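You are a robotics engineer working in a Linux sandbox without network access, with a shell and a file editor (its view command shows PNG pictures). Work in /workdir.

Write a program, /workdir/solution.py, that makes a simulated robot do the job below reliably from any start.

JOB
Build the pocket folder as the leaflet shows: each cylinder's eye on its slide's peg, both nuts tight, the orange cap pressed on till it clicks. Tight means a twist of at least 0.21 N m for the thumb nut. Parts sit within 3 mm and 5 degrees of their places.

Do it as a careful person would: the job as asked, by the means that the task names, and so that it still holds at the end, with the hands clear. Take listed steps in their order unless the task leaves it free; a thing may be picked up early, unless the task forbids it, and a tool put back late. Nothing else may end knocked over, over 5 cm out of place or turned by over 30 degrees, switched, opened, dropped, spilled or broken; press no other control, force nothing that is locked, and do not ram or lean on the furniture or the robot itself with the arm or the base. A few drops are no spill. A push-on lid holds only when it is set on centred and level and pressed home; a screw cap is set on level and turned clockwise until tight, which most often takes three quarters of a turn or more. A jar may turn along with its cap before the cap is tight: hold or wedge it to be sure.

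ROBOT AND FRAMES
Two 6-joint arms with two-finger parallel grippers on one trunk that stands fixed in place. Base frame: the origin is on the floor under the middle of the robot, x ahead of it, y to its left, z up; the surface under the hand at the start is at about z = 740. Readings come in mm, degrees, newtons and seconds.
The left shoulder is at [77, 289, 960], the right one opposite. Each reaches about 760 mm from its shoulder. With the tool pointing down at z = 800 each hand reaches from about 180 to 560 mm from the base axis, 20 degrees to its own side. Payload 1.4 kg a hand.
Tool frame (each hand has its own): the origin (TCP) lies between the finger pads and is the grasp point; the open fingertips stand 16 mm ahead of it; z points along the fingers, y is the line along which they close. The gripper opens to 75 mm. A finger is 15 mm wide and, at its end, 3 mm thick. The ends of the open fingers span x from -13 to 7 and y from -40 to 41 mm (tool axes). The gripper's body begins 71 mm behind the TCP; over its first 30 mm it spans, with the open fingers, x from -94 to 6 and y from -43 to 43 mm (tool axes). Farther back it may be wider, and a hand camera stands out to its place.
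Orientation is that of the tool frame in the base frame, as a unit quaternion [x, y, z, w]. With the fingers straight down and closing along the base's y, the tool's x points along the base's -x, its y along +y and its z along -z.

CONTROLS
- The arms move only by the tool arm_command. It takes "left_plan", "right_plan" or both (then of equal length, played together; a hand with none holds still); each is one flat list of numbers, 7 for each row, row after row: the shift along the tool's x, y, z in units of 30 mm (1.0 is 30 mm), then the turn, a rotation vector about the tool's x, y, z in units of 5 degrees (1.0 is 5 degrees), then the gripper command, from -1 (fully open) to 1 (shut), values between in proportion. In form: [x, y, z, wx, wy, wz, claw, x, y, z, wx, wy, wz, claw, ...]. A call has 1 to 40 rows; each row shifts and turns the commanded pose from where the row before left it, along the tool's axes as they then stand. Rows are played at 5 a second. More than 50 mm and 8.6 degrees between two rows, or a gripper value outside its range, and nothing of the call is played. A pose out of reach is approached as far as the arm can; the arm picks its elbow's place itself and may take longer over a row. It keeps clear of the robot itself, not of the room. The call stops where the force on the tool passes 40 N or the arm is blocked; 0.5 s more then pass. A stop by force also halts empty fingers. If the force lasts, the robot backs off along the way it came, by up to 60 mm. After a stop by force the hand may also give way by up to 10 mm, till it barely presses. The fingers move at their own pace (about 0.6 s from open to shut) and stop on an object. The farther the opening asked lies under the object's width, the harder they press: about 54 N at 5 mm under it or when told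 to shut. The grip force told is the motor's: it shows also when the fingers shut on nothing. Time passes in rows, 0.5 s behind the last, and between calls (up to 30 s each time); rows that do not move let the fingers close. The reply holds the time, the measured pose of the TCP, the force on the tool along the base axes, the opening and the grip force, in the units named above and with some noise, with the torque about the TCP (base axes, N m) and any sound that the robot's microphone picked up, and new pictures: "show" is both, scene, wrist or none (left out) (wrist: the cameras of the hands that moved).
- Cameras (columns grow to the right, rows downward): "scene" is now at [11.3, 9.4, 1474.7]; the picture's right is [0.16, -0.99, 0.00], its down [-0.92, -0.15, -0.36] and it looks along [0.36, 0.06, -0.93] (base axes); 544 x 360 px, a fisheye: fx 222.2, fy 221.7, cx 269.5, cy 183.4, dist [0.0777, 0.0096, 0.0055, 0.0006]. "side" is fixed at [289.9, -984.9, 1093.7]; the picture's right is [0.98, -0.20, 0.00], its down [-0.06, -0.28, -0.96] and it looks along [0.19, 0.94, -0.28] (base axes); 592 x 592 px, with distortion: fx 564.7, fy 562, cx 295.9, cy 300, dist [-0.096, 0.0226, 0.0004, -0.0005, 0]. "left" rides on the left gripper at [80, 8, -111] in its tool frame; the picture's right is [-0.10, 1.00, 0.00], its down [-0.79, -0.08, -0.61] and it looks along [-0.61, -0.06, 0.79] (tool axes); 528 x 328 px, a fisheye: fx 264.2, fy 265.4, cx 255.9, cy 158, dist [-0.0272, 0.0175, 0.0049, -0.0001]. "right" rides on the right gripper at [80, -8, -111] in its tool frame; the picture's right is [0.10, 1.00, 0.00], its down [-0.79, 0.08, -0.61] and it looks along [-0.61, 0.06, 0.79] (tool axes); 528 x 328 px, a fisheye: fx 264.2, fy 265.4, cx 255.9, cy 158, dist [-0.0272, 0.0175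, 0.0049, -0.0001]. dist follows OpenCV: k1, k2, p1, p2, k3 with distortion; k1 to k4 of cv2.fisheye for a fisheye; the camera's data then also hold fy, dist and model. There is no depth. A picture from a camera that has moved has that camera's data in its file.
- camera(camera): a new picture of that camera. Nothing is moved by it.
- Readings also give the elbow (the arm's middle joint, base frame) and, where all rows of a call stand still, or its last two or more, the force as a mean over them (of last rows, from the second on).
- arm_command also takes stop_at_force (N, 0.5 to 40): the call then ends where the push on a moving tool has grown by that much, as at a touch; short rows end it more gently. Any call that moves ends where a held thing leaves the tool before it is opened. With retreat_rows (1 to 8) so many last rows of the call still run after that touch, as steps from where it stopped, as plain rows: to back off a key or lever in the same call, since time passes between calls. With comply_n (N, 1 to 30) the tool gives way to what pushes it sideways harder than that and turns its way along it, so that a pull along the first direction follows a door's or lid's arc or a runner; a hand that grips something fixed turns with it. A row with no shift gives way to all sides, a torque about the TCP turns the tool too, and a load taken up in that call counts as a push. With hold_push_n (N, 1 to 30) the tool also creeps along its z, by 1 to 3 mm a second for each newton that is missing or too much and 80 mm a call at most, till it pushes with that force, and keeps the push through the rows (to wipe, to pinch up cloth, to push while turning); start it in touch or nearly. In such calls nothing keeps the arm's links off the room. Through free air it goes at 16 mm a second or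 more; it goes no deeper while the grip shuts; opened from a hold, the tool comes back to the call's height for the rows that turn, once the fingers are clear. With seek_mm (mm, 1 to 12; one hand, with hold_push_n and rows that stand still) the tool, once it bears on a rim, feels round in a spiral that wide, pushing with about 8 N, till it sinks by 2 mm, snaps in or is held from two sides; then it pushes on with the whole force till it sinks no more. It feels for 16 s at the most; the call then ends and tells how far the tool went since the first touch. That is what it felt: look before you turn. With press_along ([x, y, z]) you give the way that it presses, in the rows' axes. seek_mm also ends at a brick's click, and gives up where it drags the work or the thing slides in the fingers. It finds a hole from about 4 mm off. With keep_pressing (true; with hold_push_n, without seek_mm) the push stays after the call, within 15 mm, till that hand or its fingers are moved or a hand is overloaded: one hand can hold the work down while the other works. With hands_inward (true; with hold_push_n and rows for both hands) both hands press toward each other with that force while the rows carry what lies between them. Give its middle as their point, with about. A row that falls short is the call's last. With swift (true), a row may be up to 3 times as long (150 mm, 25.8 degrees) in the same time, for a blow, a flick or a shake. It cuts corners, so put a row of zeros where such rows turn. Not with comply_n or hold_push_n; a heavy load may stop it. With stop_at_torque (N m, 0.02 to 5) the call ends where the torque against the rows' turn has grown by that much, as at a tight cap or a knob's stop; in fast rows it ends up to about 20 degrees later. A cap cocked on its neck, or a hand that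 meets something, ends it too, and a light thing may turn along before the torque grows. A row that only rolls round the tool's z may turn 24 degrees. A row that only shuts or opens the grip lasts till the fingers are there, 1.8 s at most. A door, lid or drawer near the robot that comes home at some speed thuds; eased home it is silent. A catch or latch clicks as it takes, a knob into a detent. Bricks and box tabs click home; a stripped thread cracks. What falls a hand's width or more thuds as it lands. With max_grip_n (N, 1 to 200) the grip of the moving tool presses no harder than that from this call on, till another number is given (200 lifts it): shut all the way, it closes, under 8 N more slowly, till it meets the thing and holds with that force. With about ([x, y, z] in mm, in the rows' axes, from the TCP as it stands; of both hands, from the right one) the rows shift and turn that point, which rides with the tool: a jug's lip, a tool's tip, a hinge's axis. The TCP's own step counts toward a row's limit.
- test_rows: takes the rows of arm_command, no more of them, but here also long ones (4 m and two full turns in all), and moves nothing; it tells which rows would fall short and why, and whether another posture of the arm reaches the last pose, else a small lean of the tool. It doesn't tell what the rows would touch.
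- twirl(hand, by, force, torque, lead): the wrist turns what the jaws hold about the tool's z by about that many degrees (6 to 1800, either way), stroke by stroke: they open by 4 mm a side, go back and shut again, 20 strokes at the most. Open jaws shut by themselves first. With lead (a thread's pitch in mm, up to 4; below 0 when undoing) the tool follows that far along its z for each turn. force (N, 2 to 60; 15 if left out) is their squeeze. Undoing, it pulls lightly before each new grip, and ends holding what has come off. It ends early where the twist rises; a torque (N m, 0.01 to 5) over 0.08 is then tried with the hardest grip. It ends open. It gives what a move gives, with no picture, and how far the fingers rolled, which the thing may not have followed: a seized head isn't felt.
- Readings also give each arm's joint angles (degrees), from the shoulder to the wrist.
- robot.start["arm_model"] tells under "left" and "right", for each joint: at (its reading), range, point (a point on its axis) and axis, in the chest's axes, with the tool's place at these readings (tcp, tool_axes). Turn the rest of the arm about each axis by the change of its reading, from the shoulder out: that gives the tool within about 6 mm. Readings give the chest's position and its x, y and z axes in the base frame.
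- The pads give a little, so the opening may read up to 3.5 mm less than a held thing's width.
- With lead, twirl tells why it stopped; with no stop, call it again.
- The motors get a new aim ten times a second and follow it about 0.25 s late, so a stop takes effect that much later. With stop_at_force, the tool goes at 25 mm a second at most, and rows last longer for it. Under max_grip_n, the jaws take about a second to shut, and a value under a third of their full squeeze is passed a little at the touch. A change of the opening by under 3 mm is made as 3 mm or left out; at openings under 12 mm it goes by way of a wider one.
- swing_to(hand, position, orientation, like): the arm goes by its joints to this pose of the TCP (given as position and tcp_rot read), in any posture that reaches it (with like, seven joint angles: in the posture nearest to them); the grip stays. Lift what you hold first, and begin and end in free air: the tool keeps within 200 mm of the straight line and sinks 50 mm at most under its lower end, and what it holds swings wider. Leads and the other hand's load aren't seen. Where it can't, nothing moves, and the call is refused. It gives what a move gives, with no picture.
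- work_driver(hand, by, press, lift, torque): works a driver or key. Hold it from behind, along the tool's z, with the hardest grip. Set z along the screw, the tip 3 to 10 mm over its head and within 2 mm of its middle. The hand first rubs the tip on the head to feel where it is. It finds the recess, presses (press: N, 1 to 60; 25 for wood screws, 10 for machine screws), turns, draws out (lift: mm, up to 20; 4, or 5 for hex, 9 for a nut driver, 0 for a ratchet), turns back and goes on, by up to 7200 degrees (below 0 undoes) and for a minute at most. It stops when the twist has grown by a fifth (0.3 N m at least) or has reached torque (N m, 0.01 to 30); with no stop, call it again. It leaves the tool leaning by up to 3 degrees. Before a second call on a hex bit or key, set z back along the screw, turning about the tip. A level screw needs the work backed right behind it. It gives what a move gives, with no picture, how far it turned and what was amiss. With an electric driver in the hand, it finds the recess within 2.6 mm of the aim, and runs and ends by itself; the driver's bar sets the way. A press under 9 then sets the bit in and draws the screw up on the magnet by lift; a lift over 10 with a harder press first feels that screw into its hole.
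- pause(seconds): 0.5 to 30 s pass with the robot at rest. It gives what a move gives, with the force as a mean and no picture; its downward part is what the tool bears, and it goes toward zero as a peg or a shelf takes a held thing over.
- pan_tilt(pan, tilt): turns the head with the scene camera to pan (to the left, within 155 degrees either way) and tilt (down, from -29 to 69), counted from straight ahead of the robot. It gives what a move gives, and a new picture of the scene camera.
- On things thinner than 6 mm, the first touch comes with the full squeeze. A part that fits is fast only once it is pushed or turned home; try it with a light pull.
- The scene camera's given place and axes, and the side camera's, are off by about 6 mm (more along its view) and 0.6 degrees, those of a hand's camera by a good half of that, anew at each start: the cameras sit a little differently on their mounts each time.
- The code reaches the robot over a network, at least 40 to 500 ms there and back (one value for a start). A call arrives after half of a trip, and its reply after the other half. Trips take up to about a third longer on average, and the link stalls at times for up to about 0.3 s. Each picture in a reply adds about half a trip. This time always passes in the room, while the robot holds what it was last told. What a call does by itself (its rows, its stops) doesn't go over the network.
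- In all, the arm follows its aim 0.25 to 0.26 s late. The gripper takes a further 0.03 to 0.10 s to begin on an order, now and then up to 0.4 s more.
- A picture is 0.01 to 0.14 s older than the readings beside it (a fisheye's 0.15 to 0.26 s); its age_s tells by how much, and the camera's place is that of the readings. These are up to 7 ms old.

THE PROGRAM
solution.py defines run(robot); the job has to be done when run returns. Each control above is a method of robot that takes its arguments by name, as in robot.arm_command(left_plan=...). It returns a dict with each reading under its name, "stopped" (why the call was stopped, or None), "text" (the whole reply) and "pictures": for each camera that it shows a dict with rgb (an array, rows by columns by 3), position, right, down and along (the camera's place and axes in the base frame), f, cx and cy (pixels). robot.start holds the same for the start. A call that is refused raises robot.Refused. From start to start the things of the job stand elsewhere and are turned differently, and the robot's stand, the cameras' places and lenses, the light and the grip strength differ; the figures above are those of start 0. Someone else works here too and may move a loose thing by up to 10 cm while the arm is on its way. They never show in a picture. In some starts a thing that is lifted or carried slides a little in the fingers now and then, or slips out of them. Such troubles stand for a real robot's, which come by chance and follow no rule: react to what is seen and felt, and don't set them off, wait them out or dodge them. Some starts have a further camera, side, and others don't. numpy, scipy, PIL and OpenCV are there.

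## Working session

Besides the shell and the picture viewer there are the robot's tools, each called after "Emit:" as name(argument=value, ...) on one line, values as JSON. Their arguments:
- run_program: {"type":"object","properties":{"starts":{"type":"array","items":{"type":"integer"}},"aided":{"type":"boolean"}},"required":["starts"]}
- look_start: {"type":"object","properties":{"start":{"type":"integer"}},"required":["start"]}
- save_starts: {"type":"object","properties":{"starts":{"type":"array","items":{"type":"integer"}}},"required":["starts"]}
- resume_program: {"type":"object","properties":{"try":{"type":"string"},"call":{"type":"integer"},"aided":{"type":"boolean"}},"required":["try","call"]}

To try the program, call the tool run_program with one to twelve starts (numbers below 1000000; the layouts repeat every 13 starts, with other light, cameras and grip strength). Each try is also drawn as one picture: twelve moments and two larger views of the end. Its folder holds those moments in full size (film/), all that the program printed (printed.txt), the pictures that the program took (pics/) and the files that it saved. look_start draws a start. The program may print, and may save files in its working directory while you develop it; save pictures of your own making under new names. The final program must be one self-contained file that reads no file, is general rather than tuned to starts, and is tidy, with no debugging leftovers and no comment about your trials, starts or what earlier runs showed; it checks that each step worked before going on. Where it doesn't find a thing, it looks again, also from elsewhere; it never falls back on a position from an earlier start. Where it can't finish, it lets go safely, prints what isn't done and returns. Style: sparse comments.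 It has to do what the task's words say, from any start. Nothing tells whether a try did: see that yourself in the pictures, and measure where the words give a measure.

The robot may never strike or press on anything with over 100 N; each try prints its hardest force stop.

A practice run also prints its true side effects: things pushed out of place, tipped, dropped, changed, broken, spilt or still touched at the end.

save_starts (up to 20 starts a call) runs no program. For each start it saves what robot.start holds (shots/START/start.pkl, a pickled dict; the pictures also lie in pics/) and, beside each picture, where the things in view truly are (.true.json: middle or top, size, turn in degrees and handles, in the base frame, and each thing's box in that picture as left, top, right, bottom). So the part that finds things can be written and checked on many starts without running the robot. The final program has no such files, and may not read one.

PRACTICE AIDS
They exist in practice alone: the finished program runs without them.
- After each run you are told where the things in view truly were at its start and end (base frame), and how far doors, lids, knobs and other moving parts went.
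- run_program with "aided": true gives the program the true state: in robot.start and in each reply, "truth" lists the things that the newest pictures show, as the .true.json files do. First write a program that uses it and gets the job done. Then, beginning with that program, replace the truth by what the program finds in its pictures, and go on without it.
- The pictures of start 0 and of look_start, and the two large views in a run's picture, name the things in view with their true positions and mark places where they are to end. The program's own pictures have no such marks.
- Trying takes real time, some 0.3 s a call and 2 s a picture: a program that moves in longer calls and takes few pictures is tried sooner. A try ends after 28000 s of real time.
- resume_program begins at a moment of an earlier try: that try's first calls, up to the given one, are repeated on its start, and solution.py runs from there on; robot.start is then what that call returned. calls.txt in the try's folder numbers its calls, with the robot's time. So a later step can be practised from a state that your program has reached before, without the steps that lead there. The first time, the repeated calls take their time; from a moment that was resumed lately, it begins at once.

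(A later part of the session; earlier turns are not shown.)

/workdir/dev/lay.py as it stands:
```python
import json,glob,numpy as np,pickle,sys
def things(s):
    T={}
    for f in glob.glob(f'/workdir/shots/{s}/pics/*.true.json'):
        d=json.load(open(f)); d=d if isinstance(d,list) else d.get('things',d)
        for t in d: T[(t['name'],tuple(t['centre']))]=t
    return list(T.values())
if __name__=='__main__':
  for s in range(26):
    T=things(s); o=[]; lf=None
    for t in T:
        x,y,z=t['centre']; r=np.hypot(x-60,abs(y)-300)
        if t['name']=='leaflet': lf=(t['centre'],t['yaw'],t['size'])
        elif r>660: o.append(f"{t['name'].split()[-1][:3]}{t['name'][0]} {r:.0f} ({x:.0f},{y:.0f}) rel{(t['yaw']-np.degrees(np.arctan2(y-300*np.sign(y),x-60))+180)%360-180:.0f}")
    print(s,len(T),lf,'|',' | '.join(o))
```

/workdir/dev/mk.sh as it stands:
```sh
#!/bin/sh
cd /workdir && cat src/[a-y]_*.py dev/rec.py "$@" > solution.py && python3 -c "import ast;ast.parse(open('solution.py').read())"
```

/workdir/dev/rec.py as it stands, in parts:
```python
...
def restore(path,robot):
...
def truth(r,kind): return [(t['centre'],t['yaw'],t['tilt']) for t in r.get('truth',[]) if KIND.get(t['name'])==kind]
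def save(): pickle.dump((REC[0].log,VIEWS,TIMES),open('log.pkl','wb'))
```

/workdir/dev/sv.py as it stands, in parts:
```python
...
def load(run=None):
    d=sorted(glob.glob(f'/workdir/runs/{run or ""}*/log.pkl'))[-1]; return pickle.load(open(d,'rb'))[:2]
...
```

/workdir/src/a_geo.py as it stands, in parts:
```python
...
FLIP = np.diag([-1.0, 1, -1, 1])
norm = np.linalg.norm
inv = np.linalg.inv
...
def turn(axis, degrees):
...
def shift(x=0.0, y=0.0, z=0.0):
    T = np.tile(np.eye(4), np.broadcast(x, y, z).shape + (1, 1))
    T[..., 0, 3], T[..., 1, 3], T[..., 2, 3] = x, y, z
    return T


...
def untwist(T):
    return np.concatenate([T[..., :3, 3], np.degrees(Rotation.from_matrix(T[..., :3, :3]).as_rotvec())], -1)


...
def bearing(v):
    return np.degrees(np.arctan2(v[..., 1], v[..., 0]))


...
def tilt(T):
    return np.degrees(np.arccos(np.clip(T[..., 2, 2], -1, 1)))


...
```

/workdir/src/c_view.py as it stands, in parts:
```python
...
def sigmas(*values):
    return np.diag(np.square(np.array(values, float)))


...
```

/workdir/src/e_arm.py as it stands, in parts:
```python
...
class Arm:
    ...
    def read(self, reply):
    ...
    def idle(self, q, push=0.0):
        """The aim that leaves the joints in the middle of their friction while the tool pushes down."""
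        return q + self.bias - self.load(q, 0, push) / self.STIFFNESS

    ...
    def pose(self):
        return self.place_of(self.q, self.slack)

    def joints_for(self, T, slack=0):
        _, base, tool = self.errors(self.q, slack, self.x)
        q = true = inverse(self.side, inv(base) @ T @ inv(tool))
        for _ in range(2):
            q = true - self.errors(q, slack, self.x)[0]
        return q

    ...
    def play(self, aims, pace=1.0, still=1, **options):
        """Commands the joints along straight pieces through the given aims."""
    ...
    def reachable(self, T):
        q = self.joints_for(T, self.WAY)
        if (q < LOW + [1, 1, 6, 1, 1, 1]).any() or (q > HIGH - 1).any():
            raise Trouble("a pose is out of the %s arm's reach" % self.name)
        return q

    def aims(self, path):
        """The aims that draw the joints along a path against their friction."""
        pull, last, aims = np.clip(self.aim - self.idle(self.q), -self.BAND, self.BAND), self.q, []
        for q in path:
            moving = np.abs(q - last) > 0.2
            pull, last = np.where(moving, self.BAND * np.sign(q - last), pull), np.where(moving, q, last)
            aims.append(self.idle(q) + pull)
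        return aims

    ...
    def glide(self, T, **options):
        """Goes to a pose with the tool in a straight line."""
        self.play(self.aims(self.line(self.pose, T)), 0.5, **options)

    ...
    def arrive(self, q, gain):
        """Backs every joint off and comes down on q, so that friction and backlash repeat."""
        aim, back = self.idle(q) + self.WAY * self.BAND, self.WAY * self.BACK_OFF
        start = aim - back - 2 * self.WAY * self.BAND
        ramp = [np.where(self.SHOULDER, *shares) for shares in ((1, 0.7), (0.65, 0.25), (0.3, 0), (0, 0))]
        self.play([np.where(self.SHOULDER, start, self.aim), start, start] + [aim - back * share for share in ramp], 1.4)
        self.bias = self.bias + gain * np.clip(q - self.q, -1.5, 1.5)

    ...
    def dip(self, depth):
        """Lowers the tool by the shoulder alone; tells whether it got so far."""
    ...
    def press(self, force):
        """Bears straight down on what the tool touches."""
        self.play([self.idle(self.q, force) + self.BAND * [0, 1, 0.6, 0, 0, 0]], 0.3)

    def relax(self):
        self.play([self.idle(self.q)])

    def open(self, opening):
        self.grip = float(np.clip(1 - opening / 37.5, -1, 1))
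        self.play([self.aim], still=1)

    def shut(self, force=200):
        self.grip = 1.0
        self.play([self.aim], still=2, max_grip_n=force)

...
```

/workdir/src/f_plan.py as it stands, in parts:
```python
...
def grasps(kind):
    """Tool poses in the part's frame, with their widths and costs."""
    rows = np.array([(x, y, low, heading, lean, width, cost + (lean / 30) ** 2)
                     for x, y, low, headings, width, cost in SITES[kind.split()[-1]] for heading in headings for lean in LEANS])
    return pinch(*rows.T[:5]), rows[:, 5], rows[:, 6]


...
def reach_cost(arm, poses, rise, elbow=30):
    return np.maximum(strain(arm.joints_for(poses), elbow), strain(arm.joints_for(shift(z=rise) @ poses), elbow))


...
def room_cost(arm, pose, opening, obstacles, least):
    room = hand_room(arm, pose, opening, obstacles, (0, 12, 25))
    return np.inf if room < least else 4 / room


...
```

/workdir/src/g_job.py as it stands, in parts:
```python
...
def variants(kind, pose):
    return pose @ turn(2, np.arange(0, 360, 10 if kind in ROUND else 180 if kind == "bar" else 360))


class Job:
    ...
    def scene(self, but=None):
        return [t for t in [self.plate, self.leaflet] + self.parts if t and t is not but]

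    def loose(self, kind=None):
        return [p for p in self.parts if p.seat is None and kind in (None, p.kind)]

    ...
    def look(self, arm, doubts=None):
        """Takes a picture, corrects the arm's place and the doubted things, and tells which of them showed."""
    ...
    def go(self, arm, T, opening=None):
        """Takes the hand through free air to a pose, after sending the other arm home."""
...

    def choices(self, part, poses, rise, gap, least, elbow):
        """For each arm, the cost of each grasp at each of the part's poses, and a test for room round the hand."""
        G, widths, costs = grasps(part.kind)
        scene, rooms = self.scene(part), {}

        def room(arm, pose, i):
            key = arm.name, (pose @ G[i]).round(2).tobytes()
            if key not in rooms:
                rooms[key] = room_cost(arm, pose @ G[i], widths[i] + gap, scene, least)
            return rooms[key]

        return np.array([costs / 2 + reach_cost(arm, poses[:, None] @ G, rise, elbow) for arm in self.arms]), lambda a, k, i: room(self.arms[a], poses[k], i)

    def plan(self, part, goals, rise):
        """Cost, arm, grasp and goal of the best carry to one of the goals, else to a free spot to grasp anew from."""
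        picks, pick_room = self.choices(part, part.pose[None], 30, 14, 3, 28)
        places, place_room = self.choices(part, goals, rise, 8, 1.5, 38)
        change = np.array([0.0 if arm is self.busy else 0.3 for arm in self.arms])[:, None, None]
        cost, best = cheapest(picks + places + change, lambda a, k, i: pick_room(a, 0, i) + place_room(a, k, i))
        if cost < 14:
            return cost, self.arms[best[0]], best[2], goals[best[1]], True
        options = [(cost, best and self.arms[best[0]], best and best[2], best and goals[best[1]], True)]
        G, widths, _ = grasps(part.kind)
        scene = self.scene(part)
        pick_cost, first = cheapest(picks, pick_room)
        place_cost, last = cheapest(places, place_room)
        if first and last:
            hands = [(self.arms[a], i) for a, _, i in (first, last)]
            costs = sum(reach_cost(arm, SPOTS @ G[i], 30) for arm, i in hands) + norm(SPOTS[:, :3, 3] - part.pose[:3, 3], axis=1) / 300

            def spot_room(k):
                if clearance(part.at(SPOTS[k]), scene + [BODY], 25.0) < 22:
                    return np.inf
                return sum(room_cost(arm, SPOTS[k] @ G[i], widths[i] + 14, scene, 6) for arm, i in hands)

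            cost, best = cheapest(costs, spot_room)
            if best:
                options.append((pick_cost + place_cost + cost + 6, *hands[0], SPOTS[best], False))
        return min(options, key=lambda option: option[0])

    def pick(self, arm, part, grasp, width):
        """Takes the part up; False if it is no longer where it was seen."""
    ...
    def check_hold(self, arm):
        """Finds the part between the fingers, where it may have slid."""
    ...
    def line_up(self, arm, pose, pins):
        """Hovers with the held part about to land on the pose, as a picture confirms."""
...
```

```bash
cd /workdir && ls runs/018_start0 | head -50; tail -30 runs/018_start0/printed.txt | cut -c1-220; ls runs/018_start0/film; python3 -c "
import json,glob
for f in glob.glob('shots/0/pics/*scene.true.json'):
    for t in json.load(open(f)): print(t)
"; cat dev/sv.py dev/j1.py dev/p1.py dev/d1.py dev/lib.py
```

```text
calls.txt
cp_132.pkl
cp_141.pkl
cp_176.pkl
cp_203.pkl
cp_226.pkl
cp_235.pkl
cp_250.pkl
cp_260.pkl
cp_276.pkl
cp_286.pkl
cp_305.pkl
cp_331.pkl
cp_352.pkl
cp_361.pkl
cp_378.pkl
cp_387.pkl
cp_407.pkl
cp_417.pkl
cp_490.pkl
film
film.png
log.pkl
pics
printed.txt
solution.py
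   look 77 #457 795s r [-0.5  0.  -0.2 -0.1  0.  -0.1] pla:0.80/160 bar:0.89/53 [ 0.1 -0.  -0.  -0.   0.1 -0. ]
 lined 0.7 [ 1.51 -2.8   9.46 -1.29 -0.46  0.08]
    poise 2.0 [ 0.01 -0.17  0.57 -0.11 -0.18 -0.07]
    poise 0.97 [ 0.03  0.05  0.27 -0.22  0.35  0.29]
    poise 1.34 [ 0.06  0.1  -0.6   0.18  0.05  0.02]
    poise 2.09 [-0.    0.04 -0.12 -0.4   0.04  0.07]
    poise 0.51 [-0.04  0.11 -0.43  0.46 -0.09 -0.09]
   look 78 #463 807s r [ 0.  -0.4 -0.  -0.   0.   0. ] pla:0.78/161 bar:0.90/53 [-0.  0.  0.  0.  0.  0.]
 lined 0.5 [ 1.06 -2.33  7.77 -0.94 -0.35 -0.05]
 down [-0.05 -0.05 21.51  0.2   0.05 -0.04]
 down [ 0.6  -1.42 13.   -0.08 -0.01 -0.04]
 down [ 0.64 -0.95  6.27 -0.02 -0.2  -0.17]
   look 79 #470 815s r [ 0.4  0.7  0.2  0.   0.  -0. ] pla:0.72/214 bar:0.90/48 [ 0.6  0.1  0.7 -0.  -2.6  0.1]
   look 80 #471 815s r [ 0.  0. -0.  0. -0.  0.] pla:0.73/216 bar:0.93/48 [ 0.2  0.1 -0.1  0.1 -0.1  0. ]
 touch [0.7 0. ] [ 1.02 -0.41  6.02  0.08 -2.84 -0.11] [-4.8, -1.8, 5.9]
    poise 1.36 [-0.13 -0.17  0.81 -0.46 -0.14  0.1 ]
    poise 0.97 [ 0.05  0.15 -0.57  0.34  0.19 -0.21]
    poise 1.47 [ 0.08  0.04 -0.5   0.12  0.05 -0.1 ]
    poise 0.83 [ 0.07 -0.19  0.19  0.01  0.24  0.08]
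    poise 1.28 [-0.02 -0.3   0.95 -0.66 -0.28  0.19]
    poise 0.66 [-0.01  0.12 -0.36  0.32  0.16  0.03]
   look 81 #480 833s r [ 0.1 -1.4  0.1  0.1  0.   0.1] pla:0.79/160 bar:0.86/54 [-0.4 -0.1 -0.1  0.  -0.  -0.1]
 lined 0.3 [ 0.76 -1.95  6.98 -0.76 -0.49 -0.04]
 down [-0.61  1.21 17.97  0.24  0.03  0.02]
 down [ 0.5  -0.63  8.64 -0.11 -0.03  0.06]
   look 82 #486 839s r [ 0.1  2.  -0.1  0.   0.  -0. ] pla:0.80/231 bar:0.84/47 [-0.1  0.2 -0.1  0.1 -0.   0.1]
 touch [-0.6  0.5] [ 0.48 -0.67  0.77  0.1   0.06  0.09] [5.0, 2.2, 7.2]
   look 83 #490 844s r [ 0.1 -0.9  0.7  0.   0.   0. ] pla:0.81/181 bar:0.94/44
SEATED bar [ 0.36 -0.78  0.61  0.21  0.04 -0.17]
CHECKPOINT 490 before nut 844s
00_0s.png
01_42s.png
02_69s.png
03_107s.png
04_133s.png
05_199s.png
06_250s.png
07_352s.png
08_442s.png
09_624s.png
10_738s.png
11_844s.png
time_s
things
from lib import *
def load(run=None):
    d=sorted(glob.glob(f'/workdir/runs/{run or ""}*/log.pkl'))[-1]; return pickle.load(open(d,'rb'))[:2]
def getview(L,V,k):
    d=V[k]; v=View(L[d['i']][2]['pictures'][d['h']]); v.pose=d['pose']; v.free&=np.unpackbits(d['free']).reshape(v.free.shape)>0
    return v,[Thing(kind,pose) for kind,pose,_ in d['things']]
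if __name__=='__main__':
    run,mode,ks=sys.argv[1],sys.argv[2],list(map(int,sys.argv[3:])); L,V=load(run if run!='-' else None); ims=[]
    for k in ks:
        v,th=getview(L,V,k)
        if 'r' in mode: th=[]
        im=draw(v,th,3.5)[330:930,630:1230] if 'z' in mode else draw(v,th,1.8 if len(ks)<=4 else 1.2)
        im=im.copy(); cv2.putText(im,str(k),(5,20),0,.7,(0,255,255),2); ims.append(im)
    sheet(ims,3 if 'z' in mode or len(ks)>4 else 2)
from sv import *
L,V=load(sys.argv[1]); h=sys.argv[2]; s=SIDE[h]; lo,hi=int(sys.argv[3]),int(sys.argv[4]); C=None
for i,(n,k,r) in enumerate(L):
    if n=='swing_to' and k['hand']==h:
        C=shift(*k['position']); C[:3,:3]=Rotation.from_quat(k['orientation']).as_matrix()
    if n=='arm_command' and h+'_plan' in k:
        P=[]
        for row in np.reshape(k[h+'_plan'],(-1,7)): C=C@twist(row[:6]*[30,30,30,5,5,5]); P.append(C)
        if lo<=i<=hi:
            q=np.delete(r[h+'_joint angles'],2); a=inverse(s,C)
            print(i,len(P),'q',q,'aim-q',a-q,'cmd-read',C[:3,3]-readT(r,h)[:3,3],r[h+'_contact_force'])
            if 'p' in sys.argv[5:]: print('     path',*[(p[:3,3]-C[:3,3]).round(0) for p in P])
from lib import *
import lay
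from d1 import PL
LEAF={}
class Fake:
    def __init__(s): s.start=pickle.load(open('/workdir/shots/0/start.pkl','rb'))
def world(s):
    job=Job(Fake()); job.plate=Thing('plate',planar(*PL[s],DECK,0))
    if s==12: job.leaflet=Thing('leaflet',planar(720,0,TABLE,0))
    else:
        L,V=pickle.load(open(f'/workdir/runs/013_start{s}/log.pkl','rb')); v=View(L[3][2]['pictures']['scene']); p=find_plate(v); job.leaflet=find_leaflet(v,p); job.leaflet.pose=job.plate.pose@inv(p.pose)@job.leaflet.pose
    job.parts=[Thing(KIND[t['name']],planar(*t['centre'][:2],TABLE,t['yaw'])) for t in lay.things(s) if t['name'] in KIND]
    return job
if __name__=='__main__':
 for s in map(int,sys.argv[1:]):
    job=world(s); t0=time.time(); out=[]
    for kind,(seats,entry,_) in STEPS.items():
        seats=list(seats)
        while seats:
            goals=np.vstack([variants(kind,job.plate.pose@seat) for seat in seats])
            plans=[(p,)+job.plan(p,goals,entry+10) for p in job.loose(kind)]
            if not plans: out.append('MISSING'); break
            part,cost,arm,i,goal,direct=min(plans,key=lambda p:p[1]); G=grasps(kind)[0]
            if np.isinf(cost):
                r=np.hypot(part.middle[0]-60,abs(part.middle[1])-300); out.append(f'[{kind[:3]} FAR {r:.0f}]'); d=unit(part.pose[:3,3]-[60,300*np.sign(part.middle[1]),TABLE]); part.pose=shift(*-d*50)@part.pose
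                if r<500: seats.pop(); job.parts.remove(part)
                continue
            out.append(f'{kind[:3]}{"" if direct else "*"}{arm.name[0]}{tilt(G[i]@FLIP):.0f}:{cost:.0f}'); part.pose=goal; job.busy=arm
            if direct: part.seat=goal; del seats[int(np.argmin([norm((job.plate.pose@seat-goal)[:3,3]) for seat in seats]))]
    print(s,f'{time.time()-t0:.0f}s',*out)
from sv import *
import lay
PL={0:(548,-20),1:(492,124),2:(504,-112),3:(554,-26),4:(554,90),5:(544,82),6:(540,-36),7:(554,18),8:(506,-12),9:(502,-22),10:(548,-8),11:(536,-82),12:(552,-16)}
def truths(L,s,plate):
    T={}
    for n,k,r in L:
        for t in r.get('truth',[]): T[(t['name'],tuple(t['centre']))]=t
    for t in lay.things(s%13): T[(t['name'],tuple(t['centre']))]=t
    off=plate@inv(planar(*PL[s%13],DECK,0))
    return [Thing(KIND[t['name']],off@planar(*t['centre'][:2],TABLE,t['yaw'])) for t in T.values() if t['name'] in KIND]
if __name__=='__main__':
  for s in map(int,sys.argv[2:]):
    L,V=pickle.load(open(f'/workdir/runs/{sys.argv[1]}_start{s}/log.pkl','rb'))
    plate=Thing('plate',V[0]['things'][0][1]); hv=View(L[3][2]['pictures']['scene']); p=find_plate(hv); leaf=find_leaflet(hv,p); leaf.pose=plate.pose@inv(p.pose)@leaf.pose
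    parts=truths(L,s,plate.pose); hits={t:[] for t in parts}; t0=time.time(); ims=[]
    for k in range(len(V)):
        v,_=getview(L,V,k); F=spot(v,plate,[leaf])
        for f in F:
            t=min(parts,key=lambda t:norm(t.middle-f.middle)); d=norm(t.middle-f.middle); dy=wrap(bearing(f.pose[:3,0])-bearing(t.pose[:3,0]))
            if f.kind in ROUND: dy=0
            if f.kind=='bar': dy=wrap(2*dy)/2
            if t.kind==f.kind and d<25 and abs(dy)<12: hits[t].append(f.quality)
            else: print('  BAD',s,k,f.kind,f.middle,f'{f.quality:.2f}',t.kind,round(d),round(dy),round(norm(f.middle-v.pose[:3,3])))
    print(s,round(time.time()-t0),' '.join(f'{t.kind[:3]}:{max(h,default=0):.2f}x{len(h)}' for t,h in hits.items()))
import glob,os,pickle,sys,time
os.environ['OMP_NUM_THREADS']='1'
dbg=lambda *a: None
exec(''.join(open(f).read() for f in sorted(glob.glob('/workdir/src/[a-y]_*.py'))))
np.set_printoptions(precision=2,suppress=True,linewidth=180)
KIND={'pocket template':'template','long folding slide':'long slide','short folding slide':'short slide','air cylinder':'cylinder','bridge bar':'bar','spacer sleeve':'sleeve','thumb nut':'nut','size coding cap':'cap'}
def draw(view,things,sc=2,flip=True,mask=False):
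    im=cv2.resize(view.rgb[...,::-1],None,fx=sc,fy=sc,interpolation=cv2.INTER_CUBIC)
    for t in things:
        for u,v in view.outline(t,things)[1]:
            cv2.circle(im,(int(((u+.5)*sc-.5)*16),int(((v+.5)*sc-.5)*16)),10,(255,0,255),-1,cv2.LINE_AA,4)
    if mask:
        m=cv2.resize(view.free.astype(np.uint8),None,fx=sc,fy=sc,interpolation=cv2.INTER_NEAREST)
        im[cv2.morphologyEx(m,cv2.MORPH_GRADIENT,np.ones((2,2)))>0]=(0,255,255)
    return im[::-1,::-1].copy() if flip else im
def sheet(ims,cols,name='a'):
    H=max(i.shape[0] for i in ims); W=max(i.shape[1] for i in ims)
    M=np.zeros((H*((len(ims)+cols-1)//cols),W*cols,3),np.uint8)
    for k,im in enumerate(ims): M[k//cols*H:k//cols*H+im.shape[0],k%cols*W:k%cols*W+im.shape[1]]=im
    cv2.imwrite(f'/workdir/v/{name}.png',M)
def readT(r,h):
    T=shift(*r[h+'_position']); T[:3,:3]=Rotation.from_quat(r[h+'_tcp_rot']).as_matrix(); return T
```

View /workdir/runs/018_start0/film.png

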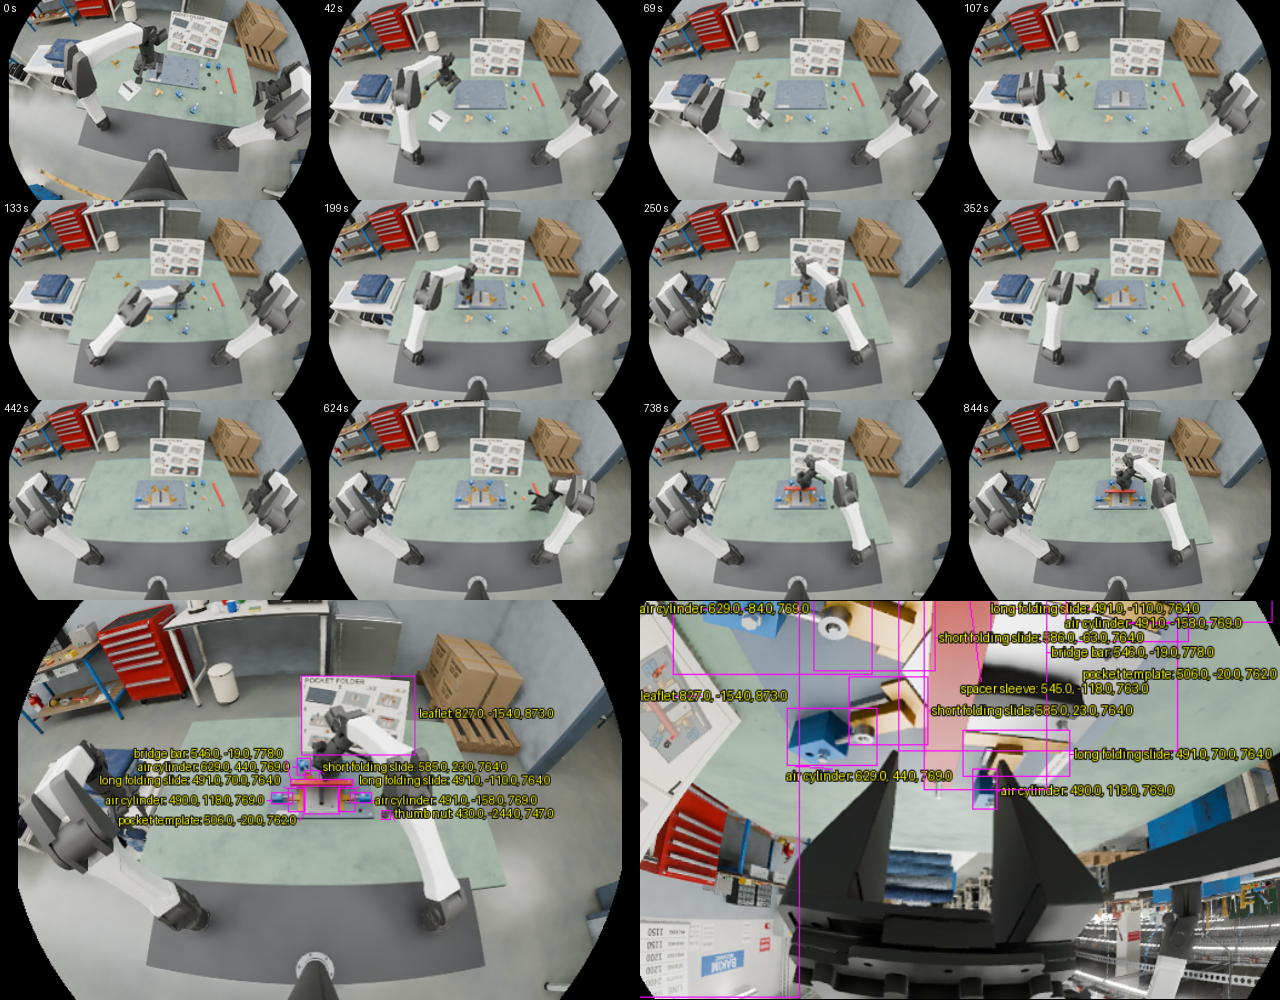

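```bash
cd /workdir && python3 - <<'E'
import re
p='src/g_job.py'; s=open(p).read()
s=s.replace('''    def choices(self, part, poses, rise, gap, least, elbow):''','''    def choices(self, part, poses, rise, gap, least, elbow, sweep=(0,)):''')
s=s.replace('''                rooms[key] = room_cost(arm, pose @ G[i], widths[i] + gap, scene, least)
            return rooms[key]

        return np.array([costs / 2 + reach_cost(arm, poses[:, None] @ G, rise, elbow) for arm in self.arms]), lambda a, k, i: room(self.arms[a], poses[k], i)
''','''                rooms[key] = max(room_cost(arm, pose @ turn(2, -by) @ G[i], widths[i] + gap, scene, least) for by in sweep)
            return rooms[key]

        strains = [[reach_cost(arm, poses[:, None] @ turn(2, -by) @ G, rise, elbow) for by in sweep] for arm in self.arms]
        return costs / 2 + np.max(strains, axis=1), lambda a, k, i: room(self.arms[a], poses[k], i)
''')
s=s.replace('''self.choices(part, goals, rise, 8, 1.5, 38)''','''self.choices(part, goals, rise, 8, 1.5, 38, (0, 45, 90) if part.kind == "nut" else (0,))''')
open(p,'w').write(s)
p='src/e_arm.py'; s=open(p).read()
s=s.replace('''    def aims(self, path):''','''    def aims(self, path, push=0.0):''')
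s=s.replace('''np.clip(self.aim - self.idle(self.q), -self.BAND, self.BAND), self.q, []''','''np.clip(self.aim - self.idle(self.q, push), -self.BAND, self.BAND), self.q, []''')
s=s.replace('''            aims.append(self.idle(q) + pull)''','''            aims.append(self.idle(q, push) + pull)''')
open(p,'w').write(s)
E
cat > dev/n1.py <<'E'
def tell(job,arm,seat,tag):
    r=arm.reply; n=arm.name
    print(tag,'#',REC[0].base+len(REC[0].log)-1,untwist(inv(seat)@arm.pose@arm.hold),'F',r[n+'_contact_force'],'T',r[n+'_ft_torque'],'w',arm.opening,r[n+'_finger_force'],'aim-q',arm.aim-arm.q,truth(r,'nut'))
def run(robot):
    job,k=restore('/workdir/runs/018_start0/cp_490.pkl',robot)
    try:
        seats=job.todo['nut']; kind='nut'
        plans=[]
        for part in job.loose(kind):
            goals=np.vstack([variants(kind,job.plate.pose@seat) for seat in seats])
            plans.append((part,)+job.plan(part,goals,25))
        part,cost,arm,index,seat,direct=min(plans,key=lambda p:p[1])
        G,widths,_=grasps(kind)
        print('PLAN',part.middle,cost,arm.name,direct,tilt(G[index]@FLIP),arm.joints_for(seat@G[index]),arm.joints_for(seat@turn(2,-90)@G[index]))
        while not job.pick(arm,part,G[index],widths[index]):
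            part=min(job.loose(kind),key=lambda p:norm(p.middle-part.middle))
            cost,arm,index,seat,direct=job.plan(part,goals,25)
        entry=15.2; pins=np.zeros((1,3))
        job.go(arm,shift(z=entry+28)@seat@inv(arm.hold))
        arm.arrive(arm.reachable(shift(z=entry+16)@seat@inv(arm.hold)),0.9)
        job.check_hold(arm)
        job.line_up(arm,shift(z=entry)@seat,pins)
        tell(job,arm,seat,'lined')
        h=lambda:(arm.pose@arm.hold-seat)[2,3]
        print('dip',arm.dip(h()-entry+4)); tell(job,arm,seat,'dipped')
        last=entry+1
        while 1<h()<last-3:
            last=h(); arm.glide(shift(z=max(last-6,-2))@seat@inv(arm.hold)); tell(job,arm,seat,'down')
        arm.press(4); job.check_hold(arm); tell(job,arm,seat,'pressed')
        for stroke in range(8):
            for by in range(3):
                T=seat@inv(seat)@arm.pose
                path=arm.reachable(seat@turn(2,-np.arange(1,7)*5.0)@inv(seat)@arm.pose)-arm.reachable(arm.pose)+arm.q
                arm.play(arm.aims(path,3),1.0); tell(job,arm,seat,'turn')
            job.look(arm); tell(job,arm,seat,'seen')
            part.pose=arm.pose@arm.hold; arm.held=None
            arm.relax(); arm.open(40)
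            z=h()
            path=arm.reachable(shift(z=z)@seat@turn(2,np.arange(-80,1,10.0))@inv(arm.hold))
            arm.play(arm.aims(path),1.3)
            job.look(arm,{part:sigmas(1,1,1,1,1,0)}); print('nut',untwist(inv(seat)@part.pose),truth(REC[0].log[-1][2],'nut'))
            arm.shut(25); arm.held=part; part.pose=shift(z=(part.pose-seat)[2,3])@seat@turn(2,bearing((inv(seat)@arm.pose@arm.hold)[:3,0])); arm.hold=inv(arm.pose)@part.pose
            tell(job,arm,seat,'regrip')
    finally: save()
E
dev/mk.sh dev/n1.py
```

```text
(no output)
```

Emit:
resume_program(try="018_start0", call=490, aided=true)

```text
start 0: the program ran to its end; ended at 1022 s after 96 calls; force stops 0; side effects: none; picture: runs/019_start0/film.png
truly, at the start (base frame, mm): pocket template middle [343.0, 268.0, 750.0], turned -33.0 degrees; long folding slide middle [743.0, 339.0, 752.0], turned 6.0 degrees; air cylinder middle [342.0, -87.0, 757.0], turned 45.0 degrees; long folding slide middle [549.0, 427.0, 752.0], turned -39.0 degrees; air cylinder middle [276.0, -184.0, 757.0], turned 155.0 degrees; short folding slide middle [641.0, 251.0, 752.0], turned 156.0 degrees; air cylinder middle [656.0, -282.0, 757.0], turned 174.0 degrees; short folding slide middle [345.0, 63.0, 752.0], turned 153.0 degrees; air cylinder middle [637.0, -361.0, 757.0], turned -17.0 degrees; bridge bar middle [552.0, -477.0, 745.0], turned 8.0 degrees; spacer sleeve middle [621.0, -221.0, 751.0], turned 31.0 degrees; spacer sleeve middle [412.0, -367.0, 751.0], turned 113.0 degrees; thumb nut middle [430.0, -244.0, 747.0], turned -54.0 degrees; thumb nut middle [555.0, -284.0, 747.0], turned 123.0 degrees; size coding cap middle [505.0, -344.0, 752.0], turned -51.0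 degrees
truly, at the end (base frame, mm): pocket template middle [506.0, -20.0, 762.0], turned -90.0 degrees; long folding slide middle [491.0, 70.0, 764.0], turned 90.0 degrees; air cylinder middle [490.0, 118.0, 769.0], turned 90.0 degrees; long folding slide middle [491.0, -110.0, 764.0], turned -90.0 degrees; air cylinder middle [491.0, -158.0, 769.0], turned -90.0 degrees; short folding slide middle [585.0, 23.0, 764.0], turned 26.0 degrees; air cylinder middle [629.0, 44.0, 769.0], turned 26.0 degrees; short folding slide middle [586.0, -63.0, 764.0], turned -25.0 degrees; air cylinder middle [629.0, -84.0, 769.0], turned -26.0 degrees; bridge bar middle [546.0, -19.0, 778.0], turned 90.0 degrees; spacer sleeve middle [545.0, 78.0, 763.0], turned 12.0 degrees; spacer sleeve middle [545.0, -118.0, 763.0], turned 133.0 degrees; thumb nut middle [545.0, -118.0, 796.0], turned 167.0 degrees; thumb nut middle [555.0, -284.0, 747.0], turned 123.0 degrees; size coding cap middle [505.0, -344.0, 752.0], turned -51.0 degrees; leaflet middle [827.0, -154.0, 873.0], turned -91.0 degrees
0.57  0.02  1.2 ] [([545.0, -118.0, 796.0], 166.0, 0), ([555.0, -284.0, 747.0], 123.0, 0)]
turn # 571 [ -7.78   4.26  -6.92  -0.96   2.27 -87.57] F [-0.8, -0.7, 5.1] T [0.04, 0.01, 0.08] w 0.0 41.6 aim-q [ 0.01  2.5  -1.33  0.85  0.26  1.58] [([545.0, -118.0, 796.0], 166.0, 0), ([555.0, -284.0, 747.0], 123.0, 0)]
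   look 18 #572 996s r [ 0.  -0.4 -1.1  0.   0.2 -0.4] pla:0.76/167 nut?:0.35/87 [ 0. -0.  0.  0. -0.  0.]
seen # 572 [ -8.39   5.26  -6.55  -1.17   2.28 -87.16] F [-0.8, -0.7, 5.1] T [0.04, 0.01, 0.08] w 0.0 41.6 aim-q [ 0.01  2.5  -1.33  0.85  0.26  1.58] [([545.0, -118.0, 796.0], 166.0, 0), ([555.0, -284.0, 747.0], 123.0, 0)]
   look 19 #576 1003s r [ 0.5 -0.5 -0.2 -0.  -0.4  0.2] pla:0.75/276 nut?:0.25/82
nut [ -8.39   5.26  -6.55  -1.17   2.28 -87.16] [([545.0, -118.0, 796.0], 167.0, 0), ([555.0, -284.0, 747.0], 123.0, 0)]
regrip # 577 [-0.    0.   -6.55  0.    0.   -0.7 ] F [-10.5, -3.1, -0.6] T [-0.02, -0.08, -0.01] w 0.0 27.4 aim-q [ 0.02  1.97 -2.27  1.26 -0.73 -0.38] [([545.0, -118.0, 796.0], 167.0, 0), ([555.0, -284.0, 747.0], 123.0, 0)]
turn # 578 [ -5.83   1.24 -12.09  -0.08   1.57 -29.45] F [11.6, 3.7, 1.8] T [0.0, 0.11, 0.09] w 0.0 26.8 aim-q [ 0.03 -0.77  0.45 -0.93  0.58  1.23] [([545.0, -118.0, 796.0], 166.0, 0), ([555.0, -284.0, 747.0], 123.0, 0)]
turn # 579 [ -7.92   2.73 -12.39  -0.52   2.07 -58.63] F [5.4, 1.8, 1.2] T [0.02, -0.03, 0.07] w 0.0 26.9 aim-q [-0.03 -0.4   0.08 -0.47  0.06  1.34] [([545.0, -118.0, 796.0], 166.0, 0), ([555.0, -284.0, 747.0], 123.0, 0)]
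turn # 580 [-10.11   7.01 -10.09  -0.55   2.9  -87.78] F [-10.9, -3.8, 2.9] T [0.04, 0.0, 0.08] w 0.0 27.0 aim-q [-0.07  2.85 -1.99  1.08  0.53  1.3 ] [([545.0, -118.0, 796.0], 166.0, 0), ([555.0, -284.0, 747.0], 123.0, 0)]
   look 20 #581 1012s r [-0.  -0.3 -1.  -0.   0.4 -0.6] pla:0.75/170 nut?:0.38/87 [ 0.  0.  0.  0. -0.  0.]
seen # 581 [-10.21   8.15  -9.6   -0.74   2.84 -87.08] F [-10.9, -3.8, 2.9] T [0.04, 0.0, 0.08] w 0.0 27.0 aim-q [-0.07  2.85 -1.99  1.08  0.53  1.3 ] [([545.0, -118.0, 796.0], 166.0, 0), ([555.0, -284.0, 747.0], 123.0, 0)]
   look 21 #585 1019s r [ 0.3 -1.1 -1.4  0.1 -0.4  0.3] pla:0.72/279 nut?:0.23/77
nut [-10.21   8.15  -9.6   -0.74   2.84 -87.08] [([545.0, -118.0, 796.0], 167.0, 0), ([555.0, -284.0, 747.0], 123.0, 0)]
regrip # 586 [-0.    0.   -9.6   0.   -0.   -0.75] F [-2.6, -0.9, 1.0] T [-0.03, -0.02, -0.02] w 0.8 0.0 aim-q [ 0.37  1.68 -1.85  1.12 -0.61 -0.14] [([545.0, -118.0, 796.0], 167.0, 0), ([555.0, -284.0, 747.0], 123.0, 0)]
```

```bash
cd /workdir; head -62 runs/019_start0/printed.txt | cut -c1-210 | sed 's/, (\[555.*//'; python3 dev/sv.py 019 z 4 5 6 7 8 9
```

```text
PLAN [ 445.98 -241.39  747.38] 1.799478294647585 right True 19.999999999999993 [ 19.32  54.56  63.05  46.12  73.57 -52.39] [ 22.08  53.66  64.83  43.55 102.11  36.92]
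   look 0 #493 862s r [0.5 0.4 0.1 0.  0.1 0. ] pla:0.86/155 cap:0.97/64 nut:0.75/92 nut:0.88/67
   look 1 #497 868s r [ 0.6 -0.6 -0.3  0.1  0.   0.1] pla:0.90/71 nut:0.85/97
 down [-0.87 -0.15 -1.5  -0.12  0.35  0.09] 1.7021238485273216
   look 2 #500 871s r [-0.3  0.3  0.1 -0.  -0.  -0.1] pla:0.80/101 nut:0.67/71
 shut 26.5 [ 0.15 -0.09 -0.75 -0.22  0.48  0.13]
   look 3 #504 879s r [ 0.1 -0.1 -0.5  0.1  0.  -0.1] pla:0.84/279 nut:0.72/71 [ 0.1 -0.  -0.   0.  -0.1 -0. ]
    poise 0.61 [-0.04  0.25 -0.34  0.35  0.03 -0.17]
    poise 0.78 [ 0.01  0.05 -0.08  0.1  -0.22 -0.15]
    poise 0.89 [-0.01 -0.32  0.22 -0.42  0.01  0.14]
    poise 0.18 [-0.01 -0.37  0.08 -0.05  0.01  0.07]
   look 4 #509 888s r [ 0.3  0.  -0.   0.  -0.1 -0. ] pla:0.86/269 nut:0.74/71 [ 0.1  0.  -0.   0.  -0.2 -0. ]
 lined 0.22 [ 2.   -0.26  5.95 -0.14 -0.87  0.01]
lined # 509 [ 2.   -0.26 21.15 -0.14 -0.87  0.01] F [-4.6, -2.2, 0.9] T [0.0, 0.04, 0.07] w 26.5 54.0 aim-q [ 0.39  1.66 -0.7  -0.29  0.33  0.61] [([547.0, -117.0, 811.0], -24.0, 0)
dip True
dipped # 510 [-0.98  0.48 12.15  0.12  0.14  0.06] F [-5.4, -2.7, 0.2] T [0.05, -0.07, 0.05] w 26.5 53.5 aim-q [ 0.16  2.   -1.21  0.97 -0.03  0.26] [([544.0, -118.0, 802.0], -24.0, 1)
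down # 511 [-0.12 -0.09  7.46 -0.04  0.15  0.09] F [2.2, 0.9, 3.8] T [-0.04, -0.02, 0.01] w 26.5 53.7 aim-q [ 0.14  1.76 -0.24 -0.83 -0.08  0.35] [([545.0, -118.0, 797.0], -24.0, 0)
down # 512 [ 0.06 -0.07  7.11 -0.04  0.13  0.09] F [5.4, 0.3, 5.5] T [-0.02, 0.06, 0.03] w 26.5 53.6 aim-q [ 0.13  1.91  0.31 -1.6  -0.13  0.44] [([545.0, -118.0, 797.0], -24.0, 0)
   look 5 #514 894s r [ 0.6  0.9  0.1 -0.  -0.  -0. ] pla:0.86/269 nut:0.74/71 [-0.2  0.  -0.   0.2  0.1  0. ]
pressed # 514 [-0.54  0.02  7.06  0.19  0.25 -0.  ] F [0.2, -0.4, 5.8] T [-0.02, 0.0, 0.01] w 26.5 54.1 aim-q [ 0.09  3.26 -0.35  1.53 -0.09  0.05] [([545.0, -118.0, 797.0], -24.0, 0)
turn # 515 [ -1.46   0.85   5.42   0.2    0.59 -29.11] F [5.4, 1.7, 0.7] T [0.01, -0.03, 0.03] w 26.5 53.8 aim-q [ 0.31 -0.07  0.03  0.29  0.6   1.36] [([545.0, -118.0, 797.0], -53.0, 0)
turn # 516 [ -1.3    1.13   5.3    0.34   0.77 -58.32] F [5.6, 0.7, -0.4] T [-0.06, 0.03, 0.08] w 26.5 53.7 aim-q [ 0.46 -0.36  0.08  2.12  0.62  1.36] [([545.0, -118.0, 797.0], -82.0, 0)
turn # 517 [ -0.13   1.45   6.86   0.59   1.03 -88.05] F [-10.2, -5.2, 1.1] T [0.2, -0.22, 0.09] w 26.5 54.6 aim-q [ 0.48  2.26 -0.94  1.44  0.51  0.85] [([545.0, -118.0, 797.0], -112.0, 0)
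   look 6 #518 900s r [-0.9  0.2 -0.3  0.   0.1 -0.3] pla:0.91/116 nut:0.61/70 [ 0.8  0.5 -0.3  0.6 -1.  -0. ]
seen # 518 [ -0.19   0.35   6.78   0.16  -0.22 -87.77] F [-10.2, -5.2, 1.1] T [0.2, -0.22, 0.09] w 26.5 54.6 aim-q [ 0.48  2.26 -0.94  1.44  0.51  0.85] [([545.0, -118.0, 797.0], -112.0, 0)
   look 7 #522 907s r [ 1.7  0.1  0.4  0.1 -0.4  0.3] pla:0.86/255 nut:0.80/99
nut [ -0.6    0.04   7.03   0.1    0.38 -87.77] [([545.0, -118.0, 797.0], -113.0, 0)
regrip # 523 [ 0.   -0.    7.03  0.    0.   -0.04] F [-12.9, -2.7, -0.6] T [-0.03, -0.19, -0.04] w 26.9 25.6 aim-q [-0.31  1.69 -1.42  0.87 -0.8  -0.02] [([545.0, -118.0, 797.0], -113.0, 0)
turn # 524 [ -0.55   1.13   4.76   0.22   0.46 -28.88] F [10.2, 3.1, 1.6] T [-0.08, 0.03, 0.08] w 26.9 26.2 aim-q [ 0.15 -0.38  0.37  0.14  0.71  1.21] [([545.0, -118.0, 797.0], -142.0, 0)
turn # 525 [ -0.53   0.76   4.62   0.22   0.58 -58.18] F [6.7, 2.1, 1.8] T [0.06, 0.02, 0.09] w 26.9 25.8 aim-q [ 0.33 -0.36  0.04  0.35  0.47  1.18] [([545.0, -118.0, 796.0], -171.0, 0)
turn # 526 [  0.22   0.67   6.48   0.49   0.66 -87.62] F [-9.8, -4.8, 2.2] T [0.08, -0.02, 0.11] w 26.9 25.9 aim-q [ 0.48  2.54 -1.44  1.82  0.53  1.1 ] [([545.0, -118.0, 796.0], 159.0, 0)
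   look 8 #527 915s r [-0.9  0.3 -0.4  0.1  0.1 -0.3] pla:0.88/123 nut:0.66/81 [-0.3 -0.1  0.1  0.5 -0.8 -0. ]
seen # 527 [ -0.59   0.64   6.89   0.08  -0.27 -87.38] F [-9.8, -4.8, 2.2] T [0.08, -0.02, 0.11] w 26.9 25.9 aim-q [ 0.48  2.54 -1.44  1.82  0.53  1.1 ] [([545.0, -118.0, 796.0], 159.0, 0)
   look 9 #531 922s r [ 1.3  0.6  0.3  0.1 -0.5  0.3] pla:0.82/249 nut:0.78/99
nut [ -0.55   0.07   6.99   0.26   0.31 -87.38] [([545.0, -118.0, 796.0], 158.0, 0)
regrip # 532 [ 0.   -0.    6.99  0.    0.   -0.17] F [-7.9, -2.6, -0.6] T [-0.02, 0.01, -0.03] w 0.0 0.1 aim-q [-0.46  1.61 -1.27  0.57 -0.82 -0.28] [([545.0, -118.0, 796.0], 158.0, 0)
turn # 533 [ -2.42   2.56   4.17   0.91   1.13 -29.12] F [10.9, 2.3, 1.8] T [0.02, 0.12, 0.07] w 0.0 0.1 aim-q [-0.28 -0.64  0.85 -0.65  1.42  0.99] [([545.0, -118.0, 796.0], 158.0, 0)
turn # 534 [ -1.99   4.69   4.03   1.6    1.6  -58.57] F [10.5, 4.9, 2.0] T [0.01, 0.12, 0.09] w 0.0 0.1 aim-q [-0.18 -0.59  0.53 -0.28  1.11  0.9 ] [([545.0, -118.0, 796.0], 158.0, 0)
turn # 535 [ -2.41   6.7    5.75   2.07   2.08 -87.95] F [-12.5, -5.3, 2.5] T [0.08, -0.03, 0.06] w 0.0 0.0 aim-q [-0.13  2.68 -1.69  1.3   0.95  1.03] [([545.0, -118.0, 796.0], 158.0, 0)
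   look 10 #536 931s r [-0.5  0.2 -0.8  0.   0.3 -0.4] pla:0.86/156 nut:0.70/85 [ 4.9  1.   2.1 -0.1 -1.5  0.6]
seen # 536 [ -1.61   2.17   8.21   0.67   1.01 -86.97] F [-12.5, -5.3, 2.5] T [0.08, -0.03, 0.06] w 0.0 0.0 aim-q [-0.13  2.68 -1.69  1.3   0.95  1.03] [([545.0, -118.0, 796.0], 158.0, 0)
   look 11 #540 938s r [ 1.7  0.1  0.4  0.1 -0.5  0.4] pla:0.83/241 nut:0.83/98
nut [ -0.73   0.14   7.07   0.47   0.73 -86.97] [([545.0, -118.0, 796.0], 158.0, 0)
regrip # 541 [ 0.   -0.    7.07  0.    0.   -0.58] F [-7.9, -2.5, 0.0] T [-0.03, -0.03, -0.02] w 0.4 0.1 aim-q [-0.25  1.62 -1.09  0.29 -0.7  -0.3 ] [([545.0, -118.0, 796.0], 158.0, 0)
turn # 542 [ -4.83   0.73  -0.98  -0.03   1.53 -29.57] F [11.1, 3.6, 2.0] T [0.04, 0.07, 0.05] w 0.4 0.1 aim-q [-0.24 -1.01  0.34 -0.42  0.57  1.02] [([545.0, -118.0, 796.0], 158.0, 0)
turn # 543 [ -6.76   3.22  -1.33   0.1    2.34 -58.82] F [7.5, 4.3, 2.0] T [0.07, -0.03, 0.05] w 0.4 0.0 aim-q [-0.22 -0.6   0.47 -0.68  0.64  1.16] [([545.0, -118.0, 796.0], 158.0, 0)
turn # 544 [ -7.63   6.27   0.67   0.26   3.19 -88.01] F [-12.1, -4.5, 1.4] T [0.06, -0.03, 0.06] w 0.4 0.2 aim-q [-0.15  2.35 -1.05  0.65  0.69  1.33] [([545.0, -118.0, 796.0], 158.0, 0)
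   look 12 #545 947s r [-0.1 -0.2 -1.1 -0.   0.3 -0.5] pla:0.84/153 nut:0.51/87 [ 3.1  3.9  0.3  1.4 -1.2 -0.2]
seen # 545 [ -4.07   4.19   1.32   0.25   1.18 -87.73] F [-12.1, -4.5, 1.4] T [0.06, -0.03, 0.06] w 0.4 0.2 aim-q [-0.15  2.35 -1.05  0.65  0.69  1.33] [([545.0, -118.0, 796.0], 158.0, 0)
   look 13 #549 954s r [ 1.4 -0.6 -0.5  0.1 -0.3  0.3] pla:0.85/250 nut:0.75/97
nut [  0.25   1.17   5.55   0.87   0.64 -87.73] [([545.0, -118.0, 796.0], 164.0, 0)
regrip # 550 [ 0.   -0.    5.55  0.   -0.   -0.35] F [-8.2, -2.9, 0.0] T [-0.02, -0.05, -0.07] w 0.0 42.0 aim-q [-0.09  1.55 -1.27  0.63 -0.68 -0.15] [([545.0, -118.0, 796.0], 164.0, 0)
turn # 551 [ -6.33   2.23  -1.32   0.2    1.78 -29.2 ] F [7.4, 2.6, 0.3] T [0.05, 0.1, 0.05] w 0.0 41.3 aim-q [-0.07 -0.72  0.02 -0.82  0.81  1.15] [([545.0, -118.0, 796.0], 164.0, 0)
turn # 552 [ -7.28   3.39  -1.57  -0.16   1.93 -58.45] F [8.7, 3.1, 1.8] T [0.01, 0.02, 0.07] w 0.0 41.0 aim-q [-0.11 -0.14 -0.43 -0.07 -0.03  1.3 ] [([545.0, -118.0, 796.0], 164.0, 0)
turn # 553 [ -9.09   6.05   0.49  -0.7    2.77 -87.61] F [-9.9, -4.9, 1.8] T [0.05, -0.02, 0.06] w 0.0 41.7 aim-q [-0.14  2.25 -0.87  0.2   0.23  1.37] [([545.0, -118.0, 796.0], 164.0, 0)
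   look 14 #554 963s r [-0.5  0.1 -0.3 -0.   0.2 -0.3] pla:0.83/155 nut?:0.41/80 [ 0.  0.  0.  0.  0. -0.]
seen # 554 [ -9.21   6.03   0.74  -0.82   2.74 -87.25] F [-9.9, -4.9, 1.8] T [0.05, -0.02, 0.06] w 0.0 41.7 aim-q [-0.14  2.25 -0.87  0.2   0.23  1.37] [([545.0, -118.0, 796.0], 164.0, 0)
   look 15 #558 970s r [ 0.2 -0.9 -1.1  0.  -0.4  0.3] pla:0.75/267 nut?:0.25/92
nut [ -9.21   6.03   0.74  -0.82   2.74 -87.25] [([545.0, -118.0, 796.0], 166.0, 0)
regrip # 559 [ 0.   -0.    0.74 -0.    0.   -0.4 ] F [-4.4, -2.6, 1.0] T [-0.03, 0.0, 0.02] w 0.4 0.1 aim-q [ 0.38  1.62 -1.27  0.6  -0.73 -0.11] [([545.0, -118.0, 796.0], 166.0, 0)
turn # 560 [ -4.74   2.2   -5.85  -0.08   1.58 -29.2 ] F [11.4, 3.7, 0.8] T [-0.02, 0.11, 0.04] w 0.4 0.0 aim-q [ 0.33 -1.07  0.79 -0.99  0.52  1.11] [([545.0, -118.0, 796.0], 166.0, 0)
turn # 561 [ -5.61   3.22  -6.05  -0.55   1.88 -58.33] F [10.1, 3.2, 1.3] T [0.01, 0.0, 0.09] w 0.4 0.2 aim-q [ 0.23 -0.37  0.05 -0.35 -0.06  1.36] [([545.0, -118.0, 796.0], 166.0, 0)
```

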